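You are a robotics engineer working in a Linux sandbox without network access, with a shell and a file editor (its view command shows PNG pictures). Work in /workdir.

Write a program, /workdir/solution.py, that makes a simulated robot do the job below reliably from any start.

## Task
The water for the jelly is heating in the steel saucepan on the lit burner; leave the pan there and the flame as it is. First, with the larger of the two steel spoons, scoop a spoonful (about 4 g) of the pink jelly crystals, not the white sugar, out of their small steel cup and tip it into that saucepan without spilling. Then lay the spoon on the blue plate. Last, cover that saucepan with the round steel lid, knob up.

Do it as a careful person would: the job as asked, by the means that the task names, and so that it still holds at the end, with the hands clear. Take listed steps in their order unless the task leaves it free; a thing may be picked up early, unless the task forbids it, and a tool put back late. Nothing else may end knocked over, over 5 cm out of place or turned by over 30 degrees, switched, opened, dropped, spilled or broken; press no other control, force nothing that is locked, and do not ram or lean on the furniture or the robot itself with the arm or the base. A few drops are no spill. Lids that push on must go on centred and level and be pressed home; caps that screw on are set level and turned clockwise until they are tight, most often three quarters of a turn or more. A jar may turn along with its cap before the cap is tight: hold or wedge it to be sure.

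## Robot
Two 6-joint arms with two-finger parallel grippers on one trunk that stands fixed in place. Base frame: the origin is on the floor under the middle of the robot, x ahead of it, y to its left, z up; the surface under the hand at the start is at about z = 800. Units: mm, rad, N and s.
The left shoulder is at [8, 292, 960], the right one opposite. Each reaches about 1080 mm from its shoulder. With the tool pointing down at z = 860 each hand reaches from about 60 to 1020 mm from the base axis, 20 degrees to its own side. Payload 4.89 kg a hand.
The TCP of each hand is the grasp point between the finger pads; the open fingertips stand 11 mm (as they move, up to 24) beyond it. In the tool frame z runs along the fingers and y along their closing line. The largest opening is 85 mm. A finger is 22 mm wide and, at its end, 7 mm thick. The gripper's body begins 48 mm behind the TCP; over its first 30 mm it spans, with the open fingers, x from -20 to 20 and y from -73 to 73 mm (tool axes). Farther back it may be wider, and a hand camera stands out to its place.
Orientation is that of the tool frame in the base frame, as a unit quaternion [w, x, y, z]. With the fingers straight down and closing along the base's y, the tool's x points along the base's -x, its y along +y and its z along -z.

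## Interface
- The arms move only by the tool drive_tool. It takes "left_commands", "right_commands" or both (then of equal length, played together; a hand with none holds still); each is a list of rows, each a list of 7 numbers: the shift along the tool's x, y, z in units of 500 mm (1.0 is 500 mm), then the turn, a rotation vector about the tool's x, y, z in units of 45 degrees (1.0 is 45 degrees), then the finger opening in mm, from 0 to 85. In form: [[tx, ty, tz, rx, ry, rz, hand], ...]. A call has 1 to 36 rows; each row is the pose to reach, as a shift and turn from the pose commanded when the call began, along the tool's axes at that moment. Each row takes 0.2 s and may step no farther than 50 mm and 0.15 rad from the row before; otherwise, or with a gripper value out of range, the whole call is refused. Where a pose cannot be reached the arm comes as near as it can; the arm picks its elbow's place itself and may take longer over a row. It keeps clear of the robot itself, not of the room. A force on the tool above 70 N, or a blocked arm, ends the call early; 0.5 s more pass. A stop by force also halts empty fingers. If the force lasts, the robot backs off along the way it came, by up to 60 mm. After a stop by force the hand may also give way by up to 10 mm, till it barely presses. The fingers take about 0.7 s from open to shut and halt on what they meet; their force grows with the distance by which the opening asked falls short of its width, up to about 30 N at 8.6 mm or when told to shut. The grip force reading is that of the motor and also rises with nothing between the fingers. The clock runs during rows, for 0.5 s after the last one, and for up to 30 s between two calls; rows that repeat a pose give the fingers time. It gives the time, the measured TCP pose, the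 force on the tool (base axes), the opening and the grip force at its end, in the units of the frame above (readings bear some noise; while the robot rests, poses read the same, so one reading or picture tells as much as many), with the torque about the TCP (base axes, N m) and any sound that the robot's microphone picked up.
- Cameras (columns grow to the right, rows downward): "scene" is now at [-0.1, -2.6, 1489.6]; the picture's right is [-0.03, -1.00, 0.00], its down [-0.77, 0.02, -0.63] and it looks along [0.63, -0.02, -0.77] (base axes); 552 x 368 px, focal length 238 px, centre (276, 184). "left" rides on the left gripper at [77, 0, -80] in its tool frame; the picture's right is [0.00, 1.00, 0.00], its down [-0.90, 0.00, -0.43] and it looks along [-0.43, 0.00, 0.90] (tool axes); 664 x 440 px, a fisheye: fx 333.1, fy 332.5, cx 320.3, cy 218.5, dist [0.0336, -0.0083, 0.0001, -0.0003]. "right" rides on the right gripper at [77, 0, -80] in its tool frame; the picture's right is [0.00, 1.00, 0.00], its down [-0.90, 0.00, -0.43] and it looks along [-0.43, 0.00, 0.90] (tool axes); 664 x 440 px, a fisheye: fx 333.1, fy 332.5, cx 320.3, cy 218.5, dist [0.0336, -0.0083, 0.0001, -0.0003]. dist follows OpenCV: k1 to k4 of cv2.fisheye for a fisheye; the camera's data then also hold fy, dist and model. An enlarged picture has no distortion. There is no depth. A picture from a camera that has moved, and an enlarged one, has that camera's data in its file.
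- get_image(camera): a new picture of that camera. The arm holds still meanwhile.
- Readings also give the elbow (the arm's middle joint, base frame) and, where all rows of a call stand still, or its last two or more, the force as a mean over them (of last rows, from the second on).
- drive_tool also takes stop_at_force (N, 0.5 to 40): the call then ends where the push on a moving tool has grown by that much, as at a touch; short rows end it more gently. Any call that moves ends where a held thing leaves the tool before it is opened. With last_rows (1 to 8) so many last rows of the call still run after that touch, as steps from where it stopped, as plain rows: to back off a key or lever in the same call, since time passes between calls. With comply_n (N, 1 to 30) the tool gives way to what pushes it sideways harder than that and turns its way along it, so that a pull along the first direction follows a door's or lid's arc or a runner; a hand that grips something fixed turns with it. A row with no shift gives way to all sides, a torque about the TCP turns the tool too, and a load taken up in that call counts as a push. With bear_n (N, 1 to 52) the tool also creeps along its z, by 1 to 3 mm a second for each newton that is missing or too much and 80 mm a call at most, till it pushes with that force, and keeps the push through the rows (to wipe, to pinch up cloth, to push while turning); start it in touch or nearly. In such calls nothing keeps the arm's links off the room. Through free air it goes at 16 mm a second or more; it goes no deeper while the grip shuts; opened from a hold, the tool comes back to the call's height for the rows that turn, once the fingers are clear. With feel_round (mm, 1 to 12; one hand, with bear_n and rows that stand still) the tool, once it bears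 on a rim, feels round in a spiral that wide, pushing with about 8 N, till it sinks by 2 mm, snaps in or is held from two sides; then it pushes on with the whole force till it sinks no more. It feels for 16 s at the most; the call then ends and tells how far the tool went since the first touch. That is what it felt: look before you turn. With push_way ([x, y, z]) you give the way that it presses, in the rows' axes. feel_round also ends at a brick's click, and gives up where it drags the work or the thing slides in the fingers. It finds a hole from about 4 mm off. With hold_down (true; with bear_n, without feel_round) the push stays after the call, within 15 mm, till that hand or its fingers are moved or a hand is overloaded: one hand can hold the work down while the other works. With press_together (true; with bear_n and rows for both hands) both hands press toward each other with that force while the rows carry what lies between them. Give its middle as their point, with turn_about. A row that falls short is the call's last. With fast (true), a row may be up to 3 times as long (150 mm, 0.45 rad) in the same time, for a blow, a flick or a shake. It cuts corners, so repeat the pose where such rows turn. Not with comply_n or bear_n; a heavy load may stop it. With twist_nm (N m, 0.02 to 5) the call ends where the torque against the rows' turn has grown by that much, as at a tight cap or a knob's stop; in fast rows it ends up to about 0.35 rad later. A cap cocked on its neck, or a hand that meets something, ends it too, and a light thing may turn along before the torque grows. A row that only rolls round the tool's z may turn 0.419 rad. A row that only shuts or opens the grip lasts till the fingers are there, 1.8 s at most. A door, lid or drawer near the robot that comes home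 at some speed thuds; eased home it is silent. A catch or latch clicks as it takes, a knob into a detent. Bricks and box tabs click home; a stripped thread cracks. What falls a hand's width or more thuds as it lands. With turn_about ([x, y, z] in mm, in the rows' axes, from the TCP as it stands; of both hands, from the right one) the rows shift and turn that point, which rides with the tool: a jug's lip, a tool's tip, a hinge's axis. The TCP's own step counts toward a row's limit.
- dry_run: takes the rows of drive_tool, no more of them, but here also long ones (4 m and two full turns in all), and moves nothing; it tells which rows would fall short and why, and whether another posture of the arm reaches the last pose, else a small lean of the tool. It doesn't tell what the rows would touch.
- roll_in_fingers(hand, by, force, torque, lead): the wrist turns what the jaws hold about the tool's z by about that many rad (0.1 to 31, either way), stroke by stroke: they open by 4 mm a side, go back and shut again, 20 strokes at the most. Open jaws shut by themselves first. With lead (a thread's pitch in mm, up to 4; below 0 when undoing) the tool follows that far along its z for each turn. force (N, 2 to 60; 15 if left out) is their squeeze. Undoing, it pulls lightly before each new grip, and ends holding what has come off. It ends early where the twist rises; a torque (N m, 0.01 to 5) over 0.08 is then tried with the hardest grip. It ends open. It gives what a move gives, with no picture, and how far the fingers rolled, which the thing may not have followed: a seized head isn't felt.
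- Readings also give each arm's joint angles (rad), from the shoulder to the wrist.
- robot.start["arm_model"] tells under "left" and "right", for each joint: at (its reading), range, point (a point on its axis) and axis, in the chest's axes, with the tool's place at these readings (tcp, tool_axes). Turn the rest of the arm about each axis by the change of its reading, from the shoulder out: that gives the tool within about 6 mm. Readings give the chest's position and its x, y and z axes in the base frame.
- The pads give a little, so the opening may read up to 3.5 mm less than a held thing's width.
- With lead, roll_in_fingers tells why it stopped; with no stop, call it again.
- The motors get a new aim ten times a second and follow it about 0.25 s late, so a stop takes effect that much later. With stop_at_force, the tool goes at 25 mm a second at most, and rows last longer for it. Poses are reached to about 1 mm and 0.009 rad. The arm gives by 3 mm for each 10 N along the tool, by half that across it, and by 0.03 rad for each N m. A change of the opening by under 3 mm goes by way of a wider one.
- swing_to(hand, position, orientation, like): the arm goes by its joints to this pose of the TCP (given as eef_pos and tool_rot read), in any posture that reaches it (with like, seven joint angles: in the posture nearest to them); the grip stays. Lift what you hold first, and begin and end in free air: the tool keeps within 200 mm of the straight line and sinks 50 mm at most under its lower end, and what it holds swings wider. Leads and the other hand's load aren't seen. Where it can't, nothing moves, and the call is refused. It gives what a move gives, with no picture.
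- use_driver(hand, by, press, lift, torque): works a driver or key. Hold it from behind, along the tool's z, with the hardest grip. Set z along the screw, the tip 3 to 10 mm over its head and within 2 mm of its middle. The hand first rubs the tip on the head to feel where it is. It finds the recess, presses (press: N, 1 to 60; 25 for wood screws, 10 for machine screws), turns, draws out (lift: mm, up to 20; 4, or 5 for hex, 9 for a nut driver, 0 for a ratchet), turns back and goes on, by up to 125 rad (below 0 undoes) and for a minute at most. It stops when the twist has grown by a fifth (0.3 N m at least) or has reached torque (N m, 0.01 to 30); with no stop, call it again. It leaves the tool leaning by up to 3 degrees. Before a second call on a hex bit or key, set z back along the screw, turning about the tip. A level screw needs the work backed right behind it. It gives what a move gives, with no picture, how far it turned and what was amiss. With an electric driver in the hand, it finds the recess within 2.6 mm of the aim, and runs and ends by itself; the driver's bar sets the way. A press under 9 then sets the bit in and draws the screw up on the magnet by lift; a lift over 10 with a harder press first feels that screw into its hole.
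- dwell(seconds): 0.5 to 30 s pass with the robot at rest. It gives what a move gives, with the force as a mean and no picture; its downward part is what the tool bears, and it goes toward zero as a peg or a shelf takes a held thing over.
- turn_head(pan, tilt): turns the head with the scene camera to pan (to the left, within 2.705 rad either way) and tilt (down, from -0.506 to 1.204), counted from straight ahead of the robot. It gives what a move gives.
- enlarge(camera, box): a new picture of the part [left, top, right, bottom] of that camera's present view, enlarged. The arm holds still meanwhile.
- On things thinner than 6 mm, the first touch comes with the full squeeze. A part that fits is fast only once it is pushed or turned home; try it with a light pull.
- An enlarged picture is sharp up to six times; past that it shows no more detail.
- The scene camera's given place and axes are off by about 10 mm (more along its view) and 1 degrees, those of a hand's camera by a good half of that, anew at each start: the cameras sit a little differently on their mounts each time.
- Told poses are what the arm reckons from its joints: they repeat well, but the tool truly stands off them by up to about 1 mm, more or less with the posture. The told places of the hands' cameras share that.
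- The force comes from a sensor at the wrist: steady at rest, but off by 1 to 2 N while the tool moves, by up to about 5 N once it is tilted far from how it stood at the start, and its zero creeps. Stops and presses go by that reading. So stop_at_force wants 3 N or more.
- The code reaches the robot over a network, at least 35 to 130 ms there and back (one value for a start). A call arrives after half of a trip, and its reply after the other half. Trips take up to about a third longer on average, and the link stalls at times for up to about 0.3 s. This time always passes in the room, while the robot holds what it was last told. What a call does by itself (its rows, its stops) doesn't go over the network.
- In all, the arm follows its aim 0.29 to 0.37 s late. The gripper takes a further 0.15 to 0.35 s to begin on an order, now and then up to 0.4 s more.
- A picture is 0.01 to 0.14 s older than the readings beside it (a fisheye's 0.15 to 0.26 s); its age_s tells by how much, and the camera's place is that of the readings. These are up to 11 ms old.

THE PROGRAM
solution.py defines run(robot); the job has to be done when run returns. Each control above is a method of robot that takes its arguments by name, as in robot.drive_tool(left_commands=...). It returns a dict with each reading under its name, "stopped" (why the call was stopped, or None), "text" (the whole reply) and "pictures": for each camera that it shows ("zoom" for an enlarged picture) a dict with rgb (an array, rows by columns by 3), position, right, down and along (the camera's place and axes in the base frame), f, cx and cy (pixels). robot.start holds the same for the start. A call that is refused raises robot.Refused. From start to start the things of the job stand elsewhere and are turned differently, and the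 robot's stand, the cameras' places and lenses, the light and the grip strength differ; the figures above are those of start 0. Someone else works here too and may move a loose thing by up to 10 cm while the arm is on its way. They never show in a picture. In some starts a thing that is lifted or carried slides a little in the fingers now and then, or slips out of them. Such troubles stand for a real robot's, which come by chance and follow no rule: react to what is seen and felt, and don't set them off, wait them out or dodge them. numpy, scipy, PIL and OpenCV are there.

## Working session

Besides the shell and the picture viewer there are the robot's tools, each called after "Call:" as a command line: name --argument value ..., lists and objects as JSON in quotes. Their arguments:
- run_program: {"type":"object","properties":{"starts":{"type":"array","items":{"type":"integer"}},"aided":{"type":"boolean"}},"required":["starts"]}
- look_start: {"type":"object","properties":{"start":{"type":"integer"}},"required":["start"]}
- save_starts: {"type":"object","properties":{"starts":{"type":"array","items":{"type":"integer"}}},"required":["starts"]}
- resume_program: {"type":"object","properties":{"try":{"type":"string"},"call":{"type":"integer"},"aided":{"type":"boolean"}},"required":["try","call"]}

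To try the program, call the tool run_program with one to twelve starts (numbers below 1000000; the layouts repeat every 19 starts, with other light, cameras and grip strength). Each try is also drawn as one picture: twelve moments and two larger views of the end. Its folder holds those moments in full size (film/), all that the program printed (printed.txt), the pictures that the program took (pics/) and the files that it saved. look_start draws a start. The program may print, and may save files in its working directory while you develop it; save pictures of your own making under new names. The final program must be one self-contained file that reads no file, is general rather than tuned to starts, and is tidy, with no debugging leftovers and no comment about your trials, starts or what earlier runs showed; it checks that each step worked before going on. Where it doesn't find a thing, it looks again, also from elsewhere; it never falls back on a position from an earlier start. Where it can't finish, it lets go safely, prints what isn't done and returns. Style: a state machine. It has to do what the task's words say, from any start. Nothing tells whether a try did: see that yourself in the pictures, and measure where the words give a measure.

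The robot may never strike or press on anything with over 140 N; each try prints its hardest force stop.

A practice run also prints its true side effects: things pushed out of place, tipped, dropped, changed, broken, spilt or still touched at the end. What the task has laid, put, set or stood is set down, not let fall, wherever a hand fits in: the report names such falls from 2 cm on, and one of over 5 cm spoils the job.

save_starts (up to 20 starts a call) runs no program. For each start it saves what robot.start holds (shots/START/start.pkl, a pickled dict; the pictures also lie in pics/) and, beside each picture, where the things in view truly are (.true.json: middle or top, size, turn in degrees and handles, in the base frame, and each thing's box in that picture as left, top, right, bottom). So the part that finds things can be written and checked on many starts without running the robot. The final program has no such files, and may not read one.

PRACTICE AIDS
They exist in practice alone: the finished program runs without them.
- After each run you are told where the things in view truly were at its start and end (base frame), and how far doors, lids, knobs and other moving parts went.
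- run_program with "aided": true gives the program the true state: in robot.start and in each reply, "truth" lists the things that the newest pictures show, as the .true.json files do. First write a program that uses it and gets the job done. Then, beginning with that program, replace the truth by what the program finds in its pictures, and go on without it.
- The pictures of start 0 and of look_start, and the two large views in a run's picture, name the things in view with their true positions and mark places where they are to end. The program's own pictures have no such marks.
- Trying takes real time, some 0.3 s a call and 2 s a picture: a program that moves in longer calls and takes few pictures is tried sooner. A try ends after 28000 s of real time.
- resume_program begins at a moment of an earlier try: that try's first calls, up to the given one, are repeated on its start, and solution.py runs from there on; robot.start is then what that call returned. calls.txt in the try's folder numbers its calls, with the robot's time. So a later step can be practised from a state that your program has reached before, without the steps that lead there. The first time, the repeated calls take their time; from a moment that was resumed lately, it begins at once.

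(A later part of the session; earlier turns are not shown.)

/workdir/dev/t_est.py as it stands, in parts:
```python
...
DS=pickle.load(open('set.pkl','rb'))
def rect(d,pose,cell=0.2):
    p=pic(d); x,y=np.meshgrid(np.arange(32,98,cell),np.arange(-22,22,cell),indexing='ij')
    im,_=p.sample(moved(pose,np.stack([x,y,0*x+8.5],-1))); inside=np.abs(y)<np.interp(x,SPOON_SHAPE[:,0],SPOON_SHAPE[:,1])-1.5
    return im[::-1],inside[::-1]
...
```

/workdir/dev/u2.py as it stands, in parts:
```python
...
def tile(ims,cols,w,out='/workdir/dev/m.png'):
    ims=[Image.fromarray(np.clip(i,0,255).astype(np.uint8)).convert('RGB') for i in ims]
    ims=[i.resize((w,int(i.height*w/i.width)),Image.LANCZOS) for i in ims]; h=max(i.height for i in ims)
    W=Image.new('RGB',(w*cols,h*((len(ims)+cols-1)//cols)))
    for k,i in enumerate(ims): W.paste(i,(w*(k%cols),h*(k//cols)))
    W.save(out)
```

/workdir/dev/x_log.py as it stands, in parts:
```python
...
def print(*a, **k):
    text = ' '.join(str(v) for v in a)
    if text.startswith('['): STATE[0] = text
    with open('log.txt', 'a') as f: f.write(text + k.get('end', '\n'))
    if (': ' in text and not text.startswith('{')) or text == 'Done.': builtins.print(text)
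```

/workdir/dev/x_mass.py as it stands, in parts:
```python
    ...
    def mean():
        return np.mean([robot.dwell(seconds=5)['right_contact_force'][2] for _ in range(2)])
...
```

```bash
cd /workdir && cat dev/x_log.py dev/x_load.py dev/mkset.py dev/t_est.py dev/v_bowl.py dev/lg.sh dev/count.py; ls runs
```

```text
import builtins, pickle
KEPT = []
def keep(tag, picture, arm, pose=None):
    KEPT.append(dict(picture.data, tag=tag, corr=inv(picture.told) @ picture.pose, tool=arm.pose, spoon=pose, state=STATE[0]))
    pickle.dump(KEPT, open('kept.pkl', 'wb'))
STATE = ['']
def print(*a, **k):
    text = ' '.join(str(v) for v in a)
    if text.startswith('['): STATE[0] = text
    with open('log.txt', 'a') as f: f.write(text + k.get('end', '\n'))
    if (': ' in text and not text.startswith('{')) or text == 'Done.': builtins.print(text)


class Lab(Job):
    def __init__(self, robot):
        super().__init__(robot)
        self.k, self.zones, self.data = 0, [], []
        self.rng = np.random.default_rng(int(robot.start['pictures']['scene']['rgb'].sum()) % 100000)
        self.todo = ['a', 'b', 'c']
        self.exit = float(self.rng.choice([34, 37, 40, 43]))

    def plan_transfer(self):
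        arm = self.right
        if self.k == 0:
            yaw, way = super().plan_transfer(); self.used = [yaw]; return yaw, way
        ok = [yaw for yaw in HEADINGS if abs(yaw) < 2.2 and arm.merit([self.over_cup(yaw, 0, 85, 28, BOWL), *self.scoop_poses(yaw), *self.settle_poses(yaw)], ("cup", "counter")) > 1.2]
        yaw = max(ok, key=lambda y: min(abs(wrap(y - u)) for u in self.used[-2:])); self.used.append(yaw)
        return yaw, None

    def snap(self):
        arm = self.right
        p = self.cameras[arm].close_up(moved(arm.pose @ arm.held, (55, 0, 12)), 62)
        return dict(p.data, corr=self.cameras[arm].correction, spoon=arm.pose @ arm.held, tool=arm.pose)

    def weigh(self):
        import pickle
        arm, cam = self.right, self.cameras[self.right]
        yaw = self.scoop_yaw
        self.see_spoon_in_hand()
        rec = dict(k=self.k, exit=self.exit, depth=self.depth, first=self.snap(), shed=None)
        if False:
            rec['shed'] = float(self.rng.uniform(24, 42))
            arm.move(self.over_cup(yaw, 12, 46, rec['shed'] * 0.5), self.over_cup(yaw, 12, 40, rec['shed']), step=6, angle=0.05)
            self.robot.dwell(seconds=0.7)
            arm.move(self.over_cup(yaw, 29, 52, 0), *self.settle_poses(yaw), step=6, angle=0.06)
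            rec['second'] = self.snap()
        yaw = self.used[0]
        arm.run(arm.by_joints(arm.pose, self.over_cup(yaw, 0, 76, 0, BOWL))[::1]) if False else arm.move(*[self.over_cup(self.scoop_yaw + t * wrap(yaw - self.scoop_yaw), 0, 76, 0, BOWL) for t in np.linspace(0, 1, 8)], step=20, angle=0.07)
        cands = []
        for x in range(440, 640, 15):
            for y in range(-330, 330, 15):
                c = np.array([x, y, 800.])
                pts = c + np.outer([-50, 0, 50], heading(yaw))
                d = min(self.room.distance(pts + 5 * Z, ('counter',)).min(), x - (self.room.pan[0] - 490))
                if d > 42 and all(np.linalg.norm((c - z) * (1 / 75, 1 / 150, 0)) > 1 for z in self.zones):
                    cands.append((np.linalg.norm(c - self.room.cup), x, y))
        for _, x, y in sorted(cands):
            c = np.array([x, y, 800.])
            poses = [arm.holding(frame(c + a * heading(yaw) + h * Z, yaw, rad(d), rad(r)), TIP) for a, h, d, r in
                     ((50, 80, 0, 0), (50, 22, 8, 0), (48, 11, 30, 0), (-40, 10, 60, 0), (-46, 12, 66, -35), (-46, 16, 60, -60))]
            if arm.clearance(straight([arm.pose, *poses], 20, 0.1), ('counter',)) > 5: break
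        else:
            arm.move(self.over_cup(yaw, 5, 45, 30), self.over_cup(yaw, 0, 42, 70), step=6, angle=0.08)
            return None
        self.zones.append(c)
        arm.move(poses[0], step=20, angle=0.06); arm.move(*poses[1:3], step=10, angle=0.06); arm.move(*poses[3:], step=3, angle=0.06)
        arm.move(shift(60 * Z) @ arm.pose)
        self.loaded = False
        arm.move(poses[0])
        rec['after'] = self.snap()
        self.data.append(rec); rec['zone'] = c; rec['yaw'] = yaw
        pickle.dump(self.data, open('loads.pkl', 'wb'))
        self.k += 1
        self.depth = float(self.rng.uniform(1, 3.5)); self.exit = float(self.rng.uniform(32, 44))
        return self.scoop if self.k < 5 else None

    def work(self):
        import pickle
        super().work()
        self.park(self.right)
        arm, cam = self.left, self.cameras[self.left]
        for rec in self.data:
            self.look(arm, rec['zone'], 260, (0, 20, -20, -40), 6, 12)
            rec['count'] = dict(cam.close_up(rec['zone'], 95).data)
        pickle.dump(self.data, open('loads.pkl', 'wb'))


def run(robot):
    Lab(robot).work()


from v_loads import *
import os
def count(rec):
    p=pic(rec['count']); c=rec['zone']; h=heading(rec['yaw']); n=np.cross(Z,h)
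    a,b=np.meshgrid(np.arange(-80,80,.2),np.arange(-34,34,.2))
    im,_=p.sample(c+2*Z+a[...,None]*h+b[...,None]*n); L=im[...,0]
    bg=cv2.morphologyEx(cv2.GaussianBlur(L,(0,0),2),cv2.MORPH_OPEN,np.ones((121,121),np.uint8)); bg=cv2.GaussianBlur(bg,(0,0),25)
    rough=(L-bg>35)&(im[...,0]>1.08*im[...,1])
    if rough.sum()<30: return np.zeros(0),im
    m=((L-bg>0.42*np.median((L-bg)[rough]))&(cv2.dilate(rough.astype(np.uint8),np.ones((9,9)))>0)).astype(np.uint8)
    k,lab,st,cen=cv2.connectedComponentsWithStats(m); A=st[1:,4]*.04
    return A[(A>2)&(A<700)],im
out=pickle.load(open('set.pkl','rb')) if os.path.exists('set.pkl') else {}
for f in sys.argv[1:]:
    if not os.path.exists(f'/workdir/runs/{f}/loads.pkl'): continue
    D=[r for r in pickle.load(open(f'/workdir/runs/{f}/loads.pkl','rb')) if 'count' in r]
    if not D: continue
    C=[count(r) for r in D]; allA=np.concatenate([c[0] for c in C]); one=allA[(allA>4)&(allA<11.5)].mean()
    ns=[]
    for r,(A,im) in zip(D,C):
        n=int(np.maximum(1,np.round(A/one)).sum()); d=r.get('second',r['first'])
        pose,sh=fit_held_spoon(pic(d),d['tool']@inv(spoon_grasp(LEAN)) if f.startswith('009') else d['spoon'])
        e=inv(d['tool']@inv(spoon_grasp(LEAN)))@pose
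        out[f,r['k']]=dict(n=n,pic=d,pose=pose,share=sh,after=r['after'],depth=r['depth'],shed=r['shed'],exit=r.get('exit'),im=im)
        ns.append(f"{n}(d{r['depth']:.1f} e{r.get('exit') or 0:.0f} sh{sh:.2f} r{np.degrees(rotvec(e)[0]):.0f})")
    print(f,f'one={one:.1f}',*ns,'sum',sum(out[f,r['k']]['n'] for r in D))
pickle.dump(out,open('set.pkl','wb'))
from v_loads import *
DS=pickle.load(open('set.pkl','rb'))
def rect(d,pose,cell=0.2):
    p=pic(d); x,y=np.meshgrid(np.arange(32,98,cell),np.arange(-22,22,cell),indexing='ij')
    im,_=p.sample(moved(pose,np.stack([x,y,0*x+8.5],-1))); inside=np.abs(y)<np.interp(x,SPOON_SHAPE[:,0],SPOON_SHAPE[:,1])-1.5
    return im[::-1],inside[::-1]
if __name__=='__main__':
    ims=[]
    for k,r in sorted(DS.items(),key=lambda kv:kv[1]['n']):
        if r['n']<5 and k[1]==3: continue
        im,ins=rect(r['pic'],r['pose']); L=np.log(im.mean(-1)+25)
        e=np.abs(cv2.GaussianBlur(L,(0,0),1)-cv2.GaussianBlur(L,(0,0),2.5)); e=cv2.GaussianBlur(np.minimum(e,0.08),(0,0),6)
        o=np.hstack([im,np.dstack([e*4000*ins]*3)]).astype(np.float32); o=np.ascontiguousarray(np.clip(o,0,255).astype(np.uint8)); cv2.putText(o,str(r['n']),(5,25),0,0.9,(255,255,0),2); ims.append(o)
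    tile(ims,4,350)
from t_est import *
ims=[]
for f in sorted(sum([glob.glob(f'/workdir/runs/{a}*/kept.pkl') for a in sys.argv[1:]],[])):
    K=[k for k in pickle.load(open(f,'rb')) if k['tag']=='bowl']; w=[i for i,k in enumerate(K) if 'weigh' in k['state']]
    if not w: continue
    for k in K[w[-1]:w[-1]+3]:
        im,ins=rect(k,k['spoon']); im=np.ascontiguousarray(np.clip(im,0,255).astype(np.uint8)); cv2.putText(im,f.split('/')[-2][9:],(2,20),0,0.7,(255,255,0),2); ims.append(im)
tile(ims,9,150)
#!/bin/bash
# usage: lg.sh RUN pattern
for d in /workdir/runs/$1*; do echo "== $(basename $d)"; grep -h -o -E "$2" $d/log.txt | tr -s ' ' | cut -c1-${3:-130} | paste -sd'|' ; done
from v_loads import *
def count(rec,show=False):
    p=pic(rec['count']); c=rec['zone']; h=heading(rec['yaw']); n=np.cross(Z,h)
    a,b=np.meshgrid(np.arange(-85,85,.2),np.arange(-42,42,.2))
    im,_=p.sample(c+2*Z+a[...,None]*h+b[...,None]*n); L=im[...,0]
    bg=cv2.morphologyEx(cv2.GaussianBlur(L,(0,0),2),cv2.MORPH_OPEN,np.ones((121,121),np.uint8)); bg=cv2.GaussianBlur(bg,(0,0),25)
    m=((L-bg>22)&(im[...,0]>1.08*im[...,1])|(L-bg>90)).astype(np.uint8)
    k,lab,st,cen=cv2.connectedComponentsWithStats(m); A=st[1:,4]*.04
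    return A,im,m,cen[1:]
if __name__=='__main__':
    ims=[]
    for f in sys.argv[1:]:
        D=pickle.load(open(f'/workdir/runs/{f}/loads.pkl','rb'))
        for r in D:
            A,im,m,cen=count(r); A=A[A>1.5]; print(f,r['k'],round(r['depth'],1),r['shed'],len(A),round(A.sum()),np.sort(A).round()[:: max(1,len(A)//12)])
            s=r.get('second',r['first']); o=im.copy(); o[cv2.Canny(m*255,50,150)>0]=(0,255,0)
            ims.append(np.hstack([cv2.resize(r['first']['rgb'][130:480,200:470],(324,420)),cv2.resize(s['rgb'][130:480,200:470],(324,420)),im]))
    tile(ims,1,1100)
002_start0
003_start0
004_start0
005_start0
006_start0
007_start0
007_start1
007_start11
007_start14
007_start17
007_start2
007_start3
007_start6
007_start8
007_start9
008_start0
009_start19
009_start2
010_start21
010_start22
010_start23
010_start26
011_start20
011_start21
011_start22
011_start25
011_start26
011_start28
011_start30
011_start32
012_start38
012_start39
012_start44
012_start45
012_start47
012_start49
013_start1
014_start0
015_start38
016_start39
017_start38
018_start38
019_start57
019_start59
019_start62
019_start67
019_start73
019_start75
```

```bash
cd /workdir/dev && cat v_loads.py t_hand.py u2.py | head -80; python3 t_est.py; ls -la m.png
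```

```text
from u2 import *
def pic(d): return Picture(d,d.get('corr',np.eye(4)))
def draw(d,pose=None,crop=None):
    p=pic(d); im=np.ascontiguousarray(d['rgb']).copy(); pts,_=spoon_outline(5)
    for u,v in p.pixels(moved(d['spoon'] if pose is None else pose,pts)): cv2.circle(im,(int(u),int(v)),2,(255,255,0),-1)
    return im
if __name__=='__main__':
    ims=[]
    for f in sys.argv[1:]:
        D=pickle.load(open(f'/workdir/runs/{f}/loads.pkl','rb'))
        print([(r['k'],round(r['depth'],1),r['shed'] and round(r['shed'])) for r in D])
        ims+=[draw(r['first']) for r in D]+[r['count']['rgb'] for r in D]
    tile(ims,5,280)
from v_loads import *
import json,os
def load_pic(path,corr):
    d=json.load(open(path[:-4]+'.json')); d['rgb']=np.array(Image.open(path).convert('RGB')); d['corr']=corr; return d
def fit(p,before,R=(10,12,3)):
    def pose_of(q): return before@frame(PINCH+(q[0],0,0),q[2]/75,q[1]/75)@shift(-PINCH)
    b,sh=fit_outline(p,pose_of,R,5); return b,sh,pose_of(b)
if __name__=='__main__':
  ims=[]
  for f in sys.argv[1:]:
    D=pickle.load(open(f'/workdir/runs/{f}/loads.pkl','rb')); corr=D[0]['first']['corr']
    mount=inv(D[0]['first']['tool'])@pic(D[0]['first']).told
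    for path in sorted(glob.glob(f'/workdir/runs/{f}/pics/*zoom.png'))[7:-4]:
        d=load_pic(path,corr); p=pic(d)
        # tool pose from camera position & earlier mount is not available for zoom axes; use position + same box
        same=[r[k] for r in D for k in ('first','after') if np.linalg.norm(np.array(r[k]['position'])-d['position'])<0.01]
        if not same: continue
        before=same[0]['tool']@inv(spoon_grasp(LEAN))
        t=time.time(); b,sh,pose=fit(p,before); print(os.path.basename(path),b,round(sh,2),round(time.time()-t,1))
        ims.append(draw(d,pose)[130:530,130:530])
  tile(ims[::3],4,330)
import pickle, sys, glob, numpy as np, cv2, types, time
from PIL import Image
np.set_printoptions(precision=2,suppress=True,linewidth=160)
S=types.ModuleType('S'); exec(''.join(open(f).read() for f in sorted(glob.glob('/workdir/src/*.py'))),S.__dict__)
globals().update({k:v for k,v in S.__dict__.items() if not k.startswith('__')})
STARTS=[0,1,2,3,6,8,9,11,14,17]
def views(s): return pickle.load(open(f'/workdir/runs/007_start{s}/views.pkl','rb'))
def tile(ims,cols,w,out='/workdir/dev/m.png'):
    ims=[Image.fromarray(np.clip(i,0,255).astype(np.uint8)).convert('RGB') for i in ims]
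    ims=[i.resize((w,int(i.height*w/i.width)),Image.LANCZOS) for i in ims]; h=max(i.height for i in ims)
    W=Image.new('RGB',(w*cols,h*((len(ims)+cols-1)//cols)))
    for k,i in enumerate(ims): W.paste(i,(w*(k%cols),h*(k//cols)))
    W.save(out)
-rw-r--r-- 1 agent agent 2411165 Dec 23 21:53 m.png
```

View /workdir/dev/m.png

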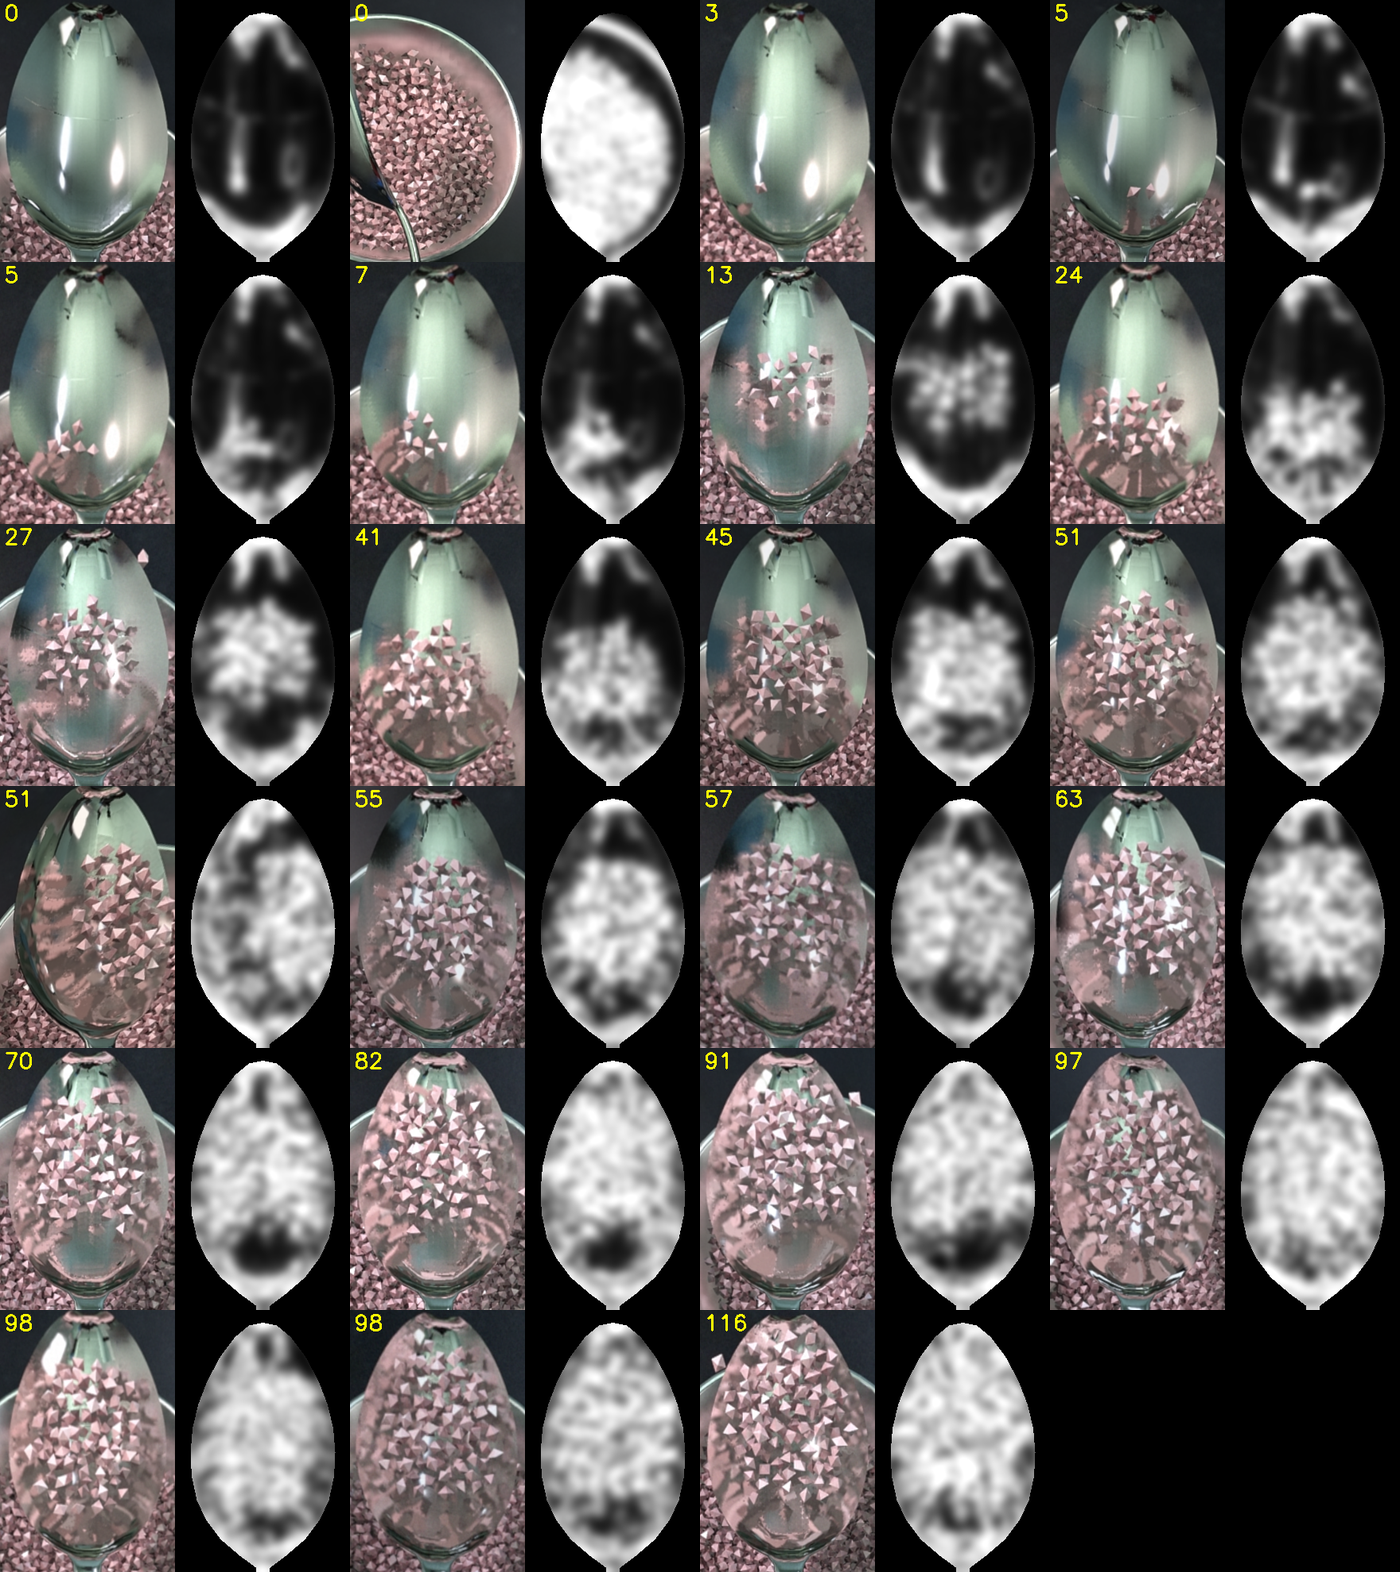

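```bash
cd /workdir/dev && cat > t_est2.py <<'EOF'
from t_est import *
def feat(d,pose,th=0.5):
    im,ins=rect(d,pose)
    L=np.log(im.mean(-1)+25)
    gy,gx=np.gradient(cv2.GaussianBlur(L,(0,0),0.8))
    cy,cx=np.gradient(cv2.GaussianBlur(L,(0,0),2.4))
    g=np.hypot(gx,gy); c=np.hypot(cx,cy)
    w=np.tanh(np.maximum(g-c,0)/0.04)/(g*g+1e-9)
    B=lambda a: cv2.GaussianBlur(a,(0,0),7)
    a,b,cc=B(w*gx*gx),B(w*gy*gy),B(w*gx*gy)
    lo=(a+b)/2-np.sqrt(((a-b)/2)**2+cc**2)
    s=cv2.GaussianBlur(im,(0,0),5); pink=(s[...,0]-s[...,1])/(s[...,0]+20)
    return im,ins,lo,pink
if __name__=='__main__':
    ims=[]
    for k,r in sorted(DS.items(),key=lambda kv:kv[1]['n']):
        if r['share']<0.55 or r['n']<5 and k[1]==3: continue
        im,ins,lo,pink=feat(r['pic'],r['pose'])
        o=np.hstack([im,np.dstack([lo*1200*ins]*3),np.dstack([(pink+0.1)*700*ins]*3)]).astype(np.float32); o=np.ascontiguousarray(np.clip(o,0,255).astype(np.uint8)); cv2.putText(o,str(r['n'])+' '+k[0][9:],(5,25),0,0.9,(255,255,0),2); ims.append(o)
    tile(ims[2:],3,480)
EOF
python3 t_est2.py
```

```text
(no output)
```

View /workdir/dev/m.png

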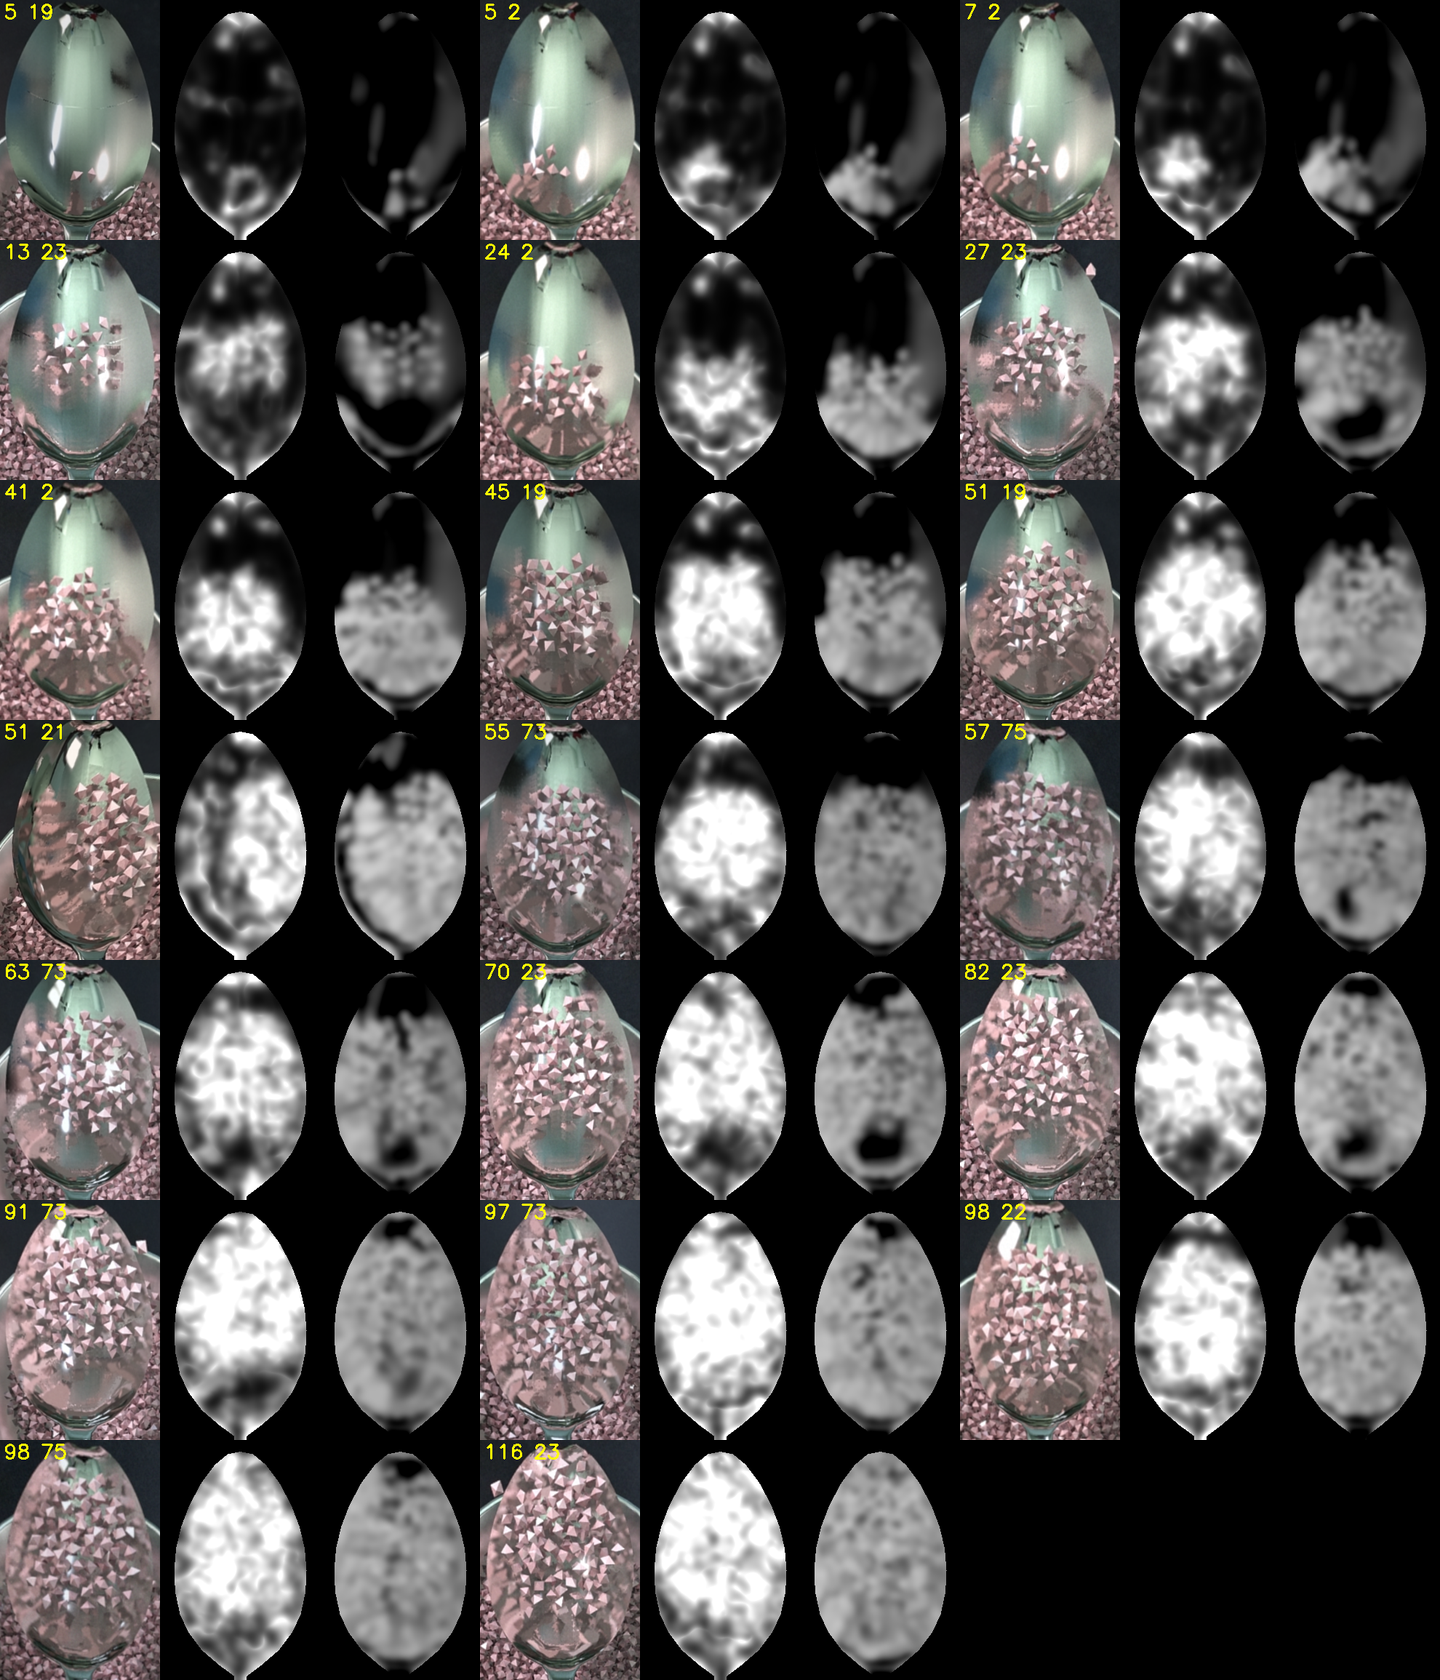

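```bash
cd /workdir/dev && cat > t_est3.py <<'EOF'
from t_est import *
import itertools
R=[r|dict(key=k) for k,r in sorted(DS.items(),key=lambda kv:kv[1]['n']) if r['share']>0.55 and r['n']>20]
n=np.array([r['n'] for r in R]); IM=[rect(r['pic'],r['pose']) for r in R]
x,y=np.meshgrid(np.arange(32,98,.2),np.arange(-22,22,.2),indexing='ij'); x=x[::-1]
def maps(im,soft,s1=0.8,s2=2.4,B0=7):
    L=np.log(im.mean(-1)+25)
    gy,gx=np.gradient(cv2.GaussianBlur(L,(0,0),s1)); cy,cx=np.gradient(cv2.GaussianBlur(L,(0,0),s2))
    g=np.hypot(gx,gy); c=np.hypot(cx,cy); w=np.tanh(np.maximum(g-c,0)/soft)/(g*g+1e-9)
    B=lambda a: cv2.GaussianBlur(a,(0,0),B0)
    a,b,cc=B(w*gx*gx),B(w*gy*gy),B(w*gx*gy)
    lo=(a+b)/2-np.sqrt(((a-b)/2)**2+cc**2)
    s=cv2.GaussianBlur(im,(0,0),5); return lo,(s[...,0]-s[...,1])/(s[...,0]+20)
res=[]
for soft,(s1,s2),B0 in itertools.product((0.04,0.08,0.2),((0.8,2.4),(1.2,3.6)),(6,9)):
    M=[maps(im,soft,s1,s2,B0) for im,_ in IM]
    for rel,half in itertools.product((0.4,0.5,0.6,0.7,0.8),(8,12,25)):
        A=[]
        for (lo,pink),(im,ins) in zip(M,IM):
            ok=ins&(x>44)&(x<93)&(pink>0.02); ref=np.median(lo[ok&(np.abs(y)<8)&(x>56)&(x<70)])
            A.append((np.clip((lo/ref-rel)/0.2+.5,0,1)*ok*(np.abs(y)<half)).sum()*.04)
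        A=np.array(A); p=np.polyfit(np.log(A),np.log(n),1); e=np.polyval(p,np.log(A))-np.log(n)
        res.append((e.std(),soft,s1,B0,rel,half,p,e,A))
res.sort(key=lambda r:r[0])
for r in res[:12]: print(round(r[0],3),*r[1:7])
print(n); print(res[0][7]); print(res[0][8].round())
EOF
python3 t_est3.py
```

```text
0.076 0.2 0.8 6 0.4 8 [ 1.86 -7.42]
0.077 0.2 0.8 9 0.5 8 [ 1.81 -7.1 ]
0.077 0.08 0.8 6 0.4 8 [ 1.87 -7.52]
0.077 0.2 0.8 6 0.5 8 [ 1.8  -6.94]
0.078 0.04 1.2 6 0.4 8 [ 1.83 -7.29]
0.078 0.2 1.2 9 0.4 8 [ 1.83 -7.27]
0.079 0.08 1.2 6 0.4 8 [ 1.8  -7.06]
0.08 0.08 0.8 6 0.5 8 [ 1.81 -7.07]
0.08 0.08 0.8 9 0.6 8 [ 1.75 -6.64]
0.08 0.08 1.2 9 0.4 8 [ 1.85 -7.44]
0.08 0.2 1.2 6 0.4 8 [ 1.79 -6.94]
0.081 0.04 0.8 6 0.4 8 [ 1.88 -7.65]
[ 24  27  41  45  51  51  55  57  63  70  82  91  97  98  98 116]
[ 0.07  0.06 -0.14  0.02  0.06  0.02  0.03  0.03 -0.14 -0.    0.04 -0.1   0.08 -0.12 -0.    0.08]
[314. 332. 374. 429. 467. 459. 479. 489. 471. 537. 597. 587. 669. 602. 643. 736.]
```

```bash
cd /workdir/runs && tail -n 14 012_start44/log.txt | cut -c1-260; grep -h "lid in hand\|lid down\|measure lid" 011*/log.txt 012*/log.txt | sed 's/.*\(lid in hand\|lid down\|measure lid\)/\1/' | tr -s ' ' | cut -c1-90 | paste - - - - - | cut -c1-330; tail -n 22 012_start44/calls.txt | cut -c1-150 | head -5; ls 012_start44/pics | tail -20 | paste -sd' '
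```

```text
lid in hand [-0.  -1.   0.4] [ -0.  -16.3  -0. ] 0.29 25.6
cover: the lid is not in the fingers as it was
[recover] [survey] survey: left arm: what it held has slipped out
[recover] [survey] {'cup': (0.76, array([460., 102.])), 'plate': (0.64, array([ 618., -134.])), 'lid': (0.47, array([788., 316.]))}
survey: the lid is not to be seen
[recover] [survey] {'cup': (0.77, array([462., 102.])), 'plate': (0.64, array([ 618., -134.])), 'lid': (0.47, array([788., 316.]))}
survey: the lid is not to be seen
[recover] [survey] {'cup': (0.76, array([460., 102.])), 'plate': (0.64, array([ 618., -134.])), 'lid': (0.44, array([790., 316.]))}
survey: the lid is not to be seen
[recover] [survey] {'cup': (0.78, array([462., 102.])), 'plate': (0.64, array([ 618., -134.])), 'lid': (0.47, array([788., 316.]))}
survey: the lid is not to be seen
[recover] [survey] {'cup': (0.76, array([462., 102.])), 'plate': (0.64, array([ 618., -134.])), 'lid': (0.44, array([790., 316.]))}
survey: the lid is not to be seen
[give_up] Not done: cover the pan
measure lid 0.8 [527.1 298.1 804.7] [-0.8 -1. 0. ] 0.44	measure lid 0.82 [541.9 241.5 804.7] [ 1.9 -2.5 0. ] 0.33	lid in hand [-0.2 -0.2 0. ] [ 0. 0.6 -0. ] 1.0 31.2	lid in hand [-1.5 -1.5 1.3] [ 0. -0.5 -0. ] 0.69 30.8	lid down True [-0.8 0.6 3.9] [-1.4 -0.5 -0.5]
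measure lid 0.83 [915.3 4.5 993.5] [-0.2 1.1 0. ] 0.39	measure lid 0.81 [504. 359.1 804.7] [ 0.1 -1.5 0. ] 0.07	lid in hand [ 0.2 -0. -9.2] [-0. 0. 0.] 1.0 24.4	measure lid 0.82 [501.8 358.7 804.7] [ 3.8 -3.3 0. ] 0.04	lid in hand [ 0.2 0.5 -0.8] [-0. -0.3 -0. ] 0.99 31.4
lid in hand [-1. -2.7 -2. ] [-0. -0.3 -0. ] 0.8 30.7	lid down True [-0.4 0.4 0.5] [0.7 0.3 1.4]	measure lid 0.93 [863.8 -1. 993.5] [-0.5 -0.8 0. ] 0.28	measure lid 0.82 [515.2 364.4 804.7] [0.8 0.1 0. ] 0.42	lid in hand [-0.2 1.3 -0.3] [0. 0.3 0. ] 0.99 30.8
lid in hand [-0.2 2.5 -0.8] [ 0. -0.6 0. ] 0.95 30.8	lid down True [-0.4 0.4 -2.4] [ 5.4 -1.2 1.1]	measure lid 0.97 [915.5 4.9 993.5] [1. 1.4 0. ] 0.78	measure lid 0.81 [497.7 369.4 804.7] [-0.8 -0.5 0. ] 0.39	lid in hand [ 0.5 0.7 -0.8] [ 0. 0.3 -0. ] 0.99 30.8
lid in hand [ 0.5 0.5 -1. ] [ 0. -0. 0.] 0.97 30.8	lid down True [-0.6 0.2 -3.1] [-1.5 -2.1 1.6]	measure lid 0.96 [867.1 53.4 993.5] [0.8 0.3 0. ] 0.38	measure lid 0.85 [493.6 371.7 804.7] [0.5 0.1 0. ] 0.1	lid in hand [0.3 0.8 1.5] [0. 0.6 0. ] 1.0 30.4
lid in hand [0.5 0.7 0.2] [ 0. -0.3 0. ] 0.92 30.4	lid down True [ 0.2 0.1 -1.6] [-1.2 0.1 -1.8]	measure lid 0.98 [866. 2. 993.5] [1.3 0.6 0. ] 0.24	measure lid 0.81 [527.7 298.4 804.7] [ 0.2 -0.4 0. ] 0.25	lid in hand [-1.2 0.2 -0.5] [0. 0.3 0. ] 1.0 31.4
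lid in hand [-1. 1. -0.3] [0. 0.2 0. ] 0.99 31.4	lid down True [ 0.1 -0.3 -1.2] [ 0.6 0.9 -0.9]	measure lid 0.86 [915. 2.5 993.5] [1. 0.2 0. ] 0.56	measure lid 0.81 [513.6 363.9 804.7] [-0. 0.7 0. ] 0.18	lid in hand [ 0.8 -0.3 0.2] [-0. -0.3 -0. ] 0.99 30.4
lid in hand [-0.3 0.5 3.4] [-0. -9.6 -0. ] 0.4 30.0	lid in hand [-1.2 0.2 0.2] [ -0. -11.3 -0. ] 0.32 28.0	lid in hand [-0. -1. 0.4] [ -0. -16.3 -0. ] 0.29 25.6	measure lid 0.82 [565.2 310.1 804.7] [1. 0.1 0. ] 0.05	lid in hand [0.8 0.2 0.5] [ 0. 0.6 -0. ] 0.99 30.8
lid in hand [ 0.8 1.3 -0. ] [0. 0.3 0. ] 0.98 30.8	lid down True [ 0.2 0.1 -0.5] [0.8 2.5 1.1]	measure lid 1.0 [864.1 53.7 993.5] [0.2 0.7 0. ] 0.41	measure lid 0.82 [425.6 240.2 804.7] [ 0.6 -0. 0. ] 0.11	lid in hand [0. 1. 0.] [ 0. -0. -0.] 1.0 31.2
lid in hand [ 0.3 -0. -0. ] [ 0. -3.1 -0. ] 0.94 31.2	lid down True [ 0.3 -0.2 -1.8] [-0.6 -0.5 0.7]	measure lid 0.84 [815.2 -50. 993.5] [ 0.5 -0.6 0. ] 0.62	measure lid 0.82 [446.3 372.8 804.7] [0.6 0.5 0. ] 0.25	lid in hand [0.8 1.3 1. ] [ 0. -0.6 0. ] 0.99 31.3
lid in hand [1.5 0.8 0.5] [-0. -0.8 -0. ] 0.93 31.3	lid down True [ 0.1 0.2 -1.4] [-1. 1.5 1.4]	measure lid 0.99 [815.9 53.1 993.5] [1.2 0.7 0. ] 0.11		
174 368.0 s drive_tool
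175 371.4 s drive_tool
176 371.5 s get_image
177 372.8 s dwell
178 376.1 s drive_tool
201_right.json 201_right.png 204_left.json 204_left.png 207_right.json 207_right.png 211_left.json 211_left.png 214_right.json 214_right.png 216_left.json 216_left.png 219_right.json 219_right.png 222_left.json 222_left.png 226_right.json 226_right.png 229_left.json 229_left.png
```

```bash
cd /workdir/runs && grep -n "lid" 012_start44/log.txt | head -12 | cut -c1-200; ls 012_start44/pics/*left.png | paste -sd' ' | sed 's#012_start44/pics/##g'; grep -n "get_image" 012_start44/calls.txt | paste -sd' '; cat 011_start21/log.txt | tail -12 | cut -c1-160
```

```text
1:[survey] {'cup': (0.71, array([460.,  98.])), 'plate': (0.72, array([ 618., -138.])), 'lid': (0.79, array([520., 358.])), 'spoon': (0.88, array([654.,   6.]))}
28:[take_lid] measure lid 0.81 [513.6 363.9 804.7] [-0.   0.7  0. ] 0.18
30:lid in hand [ 0.8 -0.3  0.2] [-0.  -0.3 -0. ] 0.99 30.4
32:lid in hand [-0.3  0.5  3.4] [-0.  -9.6 -0. ] 0.4 30.0
33:cover: the lid is not in the fingers as it was
36:lid in hand [-1.2  0.2  0.2] [ -0.  -11.3  -0. ] 0.32 28.0
37:cover: the lid is not in the fingers as it was
40:lid in hand [-0.  -1.   0.4] [ -0.  -16.3  -0. ] 0.29 25.6
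41:cover: the lid is not in the fingers as it was
43:[recover] [survey] {'cup': (0.76, array([460., 102.])), 'plate': (0.64, array([ 618., -134.])), 'lid': (0.47, array([788., 316.]))}
44:survey: the lid is not to be seen
45:[recover] [survey] {'cup': (0.77, array([462., 102.])), 'plate': (0.64, array([ 618., -134.])), 'lid': (0.47, array([788., 316.]))}
000_left.png 005_left.png 103_left.png 107_left.png 114_left.png 119_left.png 126_left.png 131_left.png 141_left.png 148_left.png 154_left.png 160_left.png 167_left.png 173_left.png 179_left.png 185_left.png 192_left.png 197_left.png 204_left.png 211_left.png 216_left.png 222_left.png 229_left.png
2:2 1.8 s get_image 4:4 8.8 s get_image 7:7 19.2 s get_image 81:81 185.4 s get_image 84:84 197.8 s get_image 87:87 202.8 s get_image 90:90 210.2 s get_image 94:94 220.7 s get_image 97:97 225.8 s get_image 100:100 233.0 s get_image 104:104 243.6 s get_image 107:107 248.9 s get_image 111:111 254.7 s get_image 113:113 259.2 s get_image 116:116 263.9 s get_image 119:119 270.9 s get_image 122:122 275.6 s get_image 125:125 281.5 s get_image 128:128 286.2 s get_image 130:130 289.1 s get_image 133:133 294.0 s get_image 136:136 301.0 s get_image 139:139 305.7 s get_image 142:142 311.6 s get_image 145:145 316.2 s get_image 147:147 319.2 s get_image 150:150 323.9 s get_image 153:153 330.8 s get_image 156:156 335.6 s get_image 159:159 341.5 s get_image 162:162 346.1 s get_image 164:164 349.0 s get_image 167:167 354.1 s get_image 170:170 361.1 s get_image 173:173 365.8 s get_image 176:176 371.5 s get_image 179:179 376.2 s get_image 181:181 379.1 s get_image 184:184 384.0 s get_image 187:187 390.9 s get_image 190:190 395.6 s get_image 193:193 401.4 s get_image
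lid in hand [ 0.2 -0.  -9.2] [-0.  0.  0.] 1.0 24.4
[cover] cover 2.0 29.999999999999996
cover: left arm: what it held has slipped out
[recover] [survey] {'cup': (0.81, array([510.,  94.])), 'plate': (0.61, array([ 538., -324.])), 'lid': (0.82, array([498., 362.]))}
[resume] [take_lid] measure lid 0.82 [501.8 358.7 804.7] [ 3.8 -3.3  0. ] 0.04
gripped -59.99999999999999 31.4 [-0.2  0.1 -0.6]
lid in hand [ 0.2  0.5 -0.8] [-0.  -0.3 -0. ] 0.99 31.4
[cover] cover 2.0 29.999999999999996
lid in hand [-1.  -2.7 -2. ] [-0.  -0.3 -0. ] 0.8 30.7
lid down True [-0.4  0.4  0.5] [0.7 0.3 1.4]
[check_lid] measure lid 0.93 [863.8  -1.  993.5] [-0.5 -0.8  0. ] 0.28
[resume] Done.
```

```bash
cd /workdir/dev && python3 -c "
from u2 import *
tile([np.array(Image.open(f'/workdir/runs/012_start44/pics/{n}_left.png').convert('RGB')) for n in ('103','107','119','131','148','160')],3,500)"
```

```text
(no output)
```

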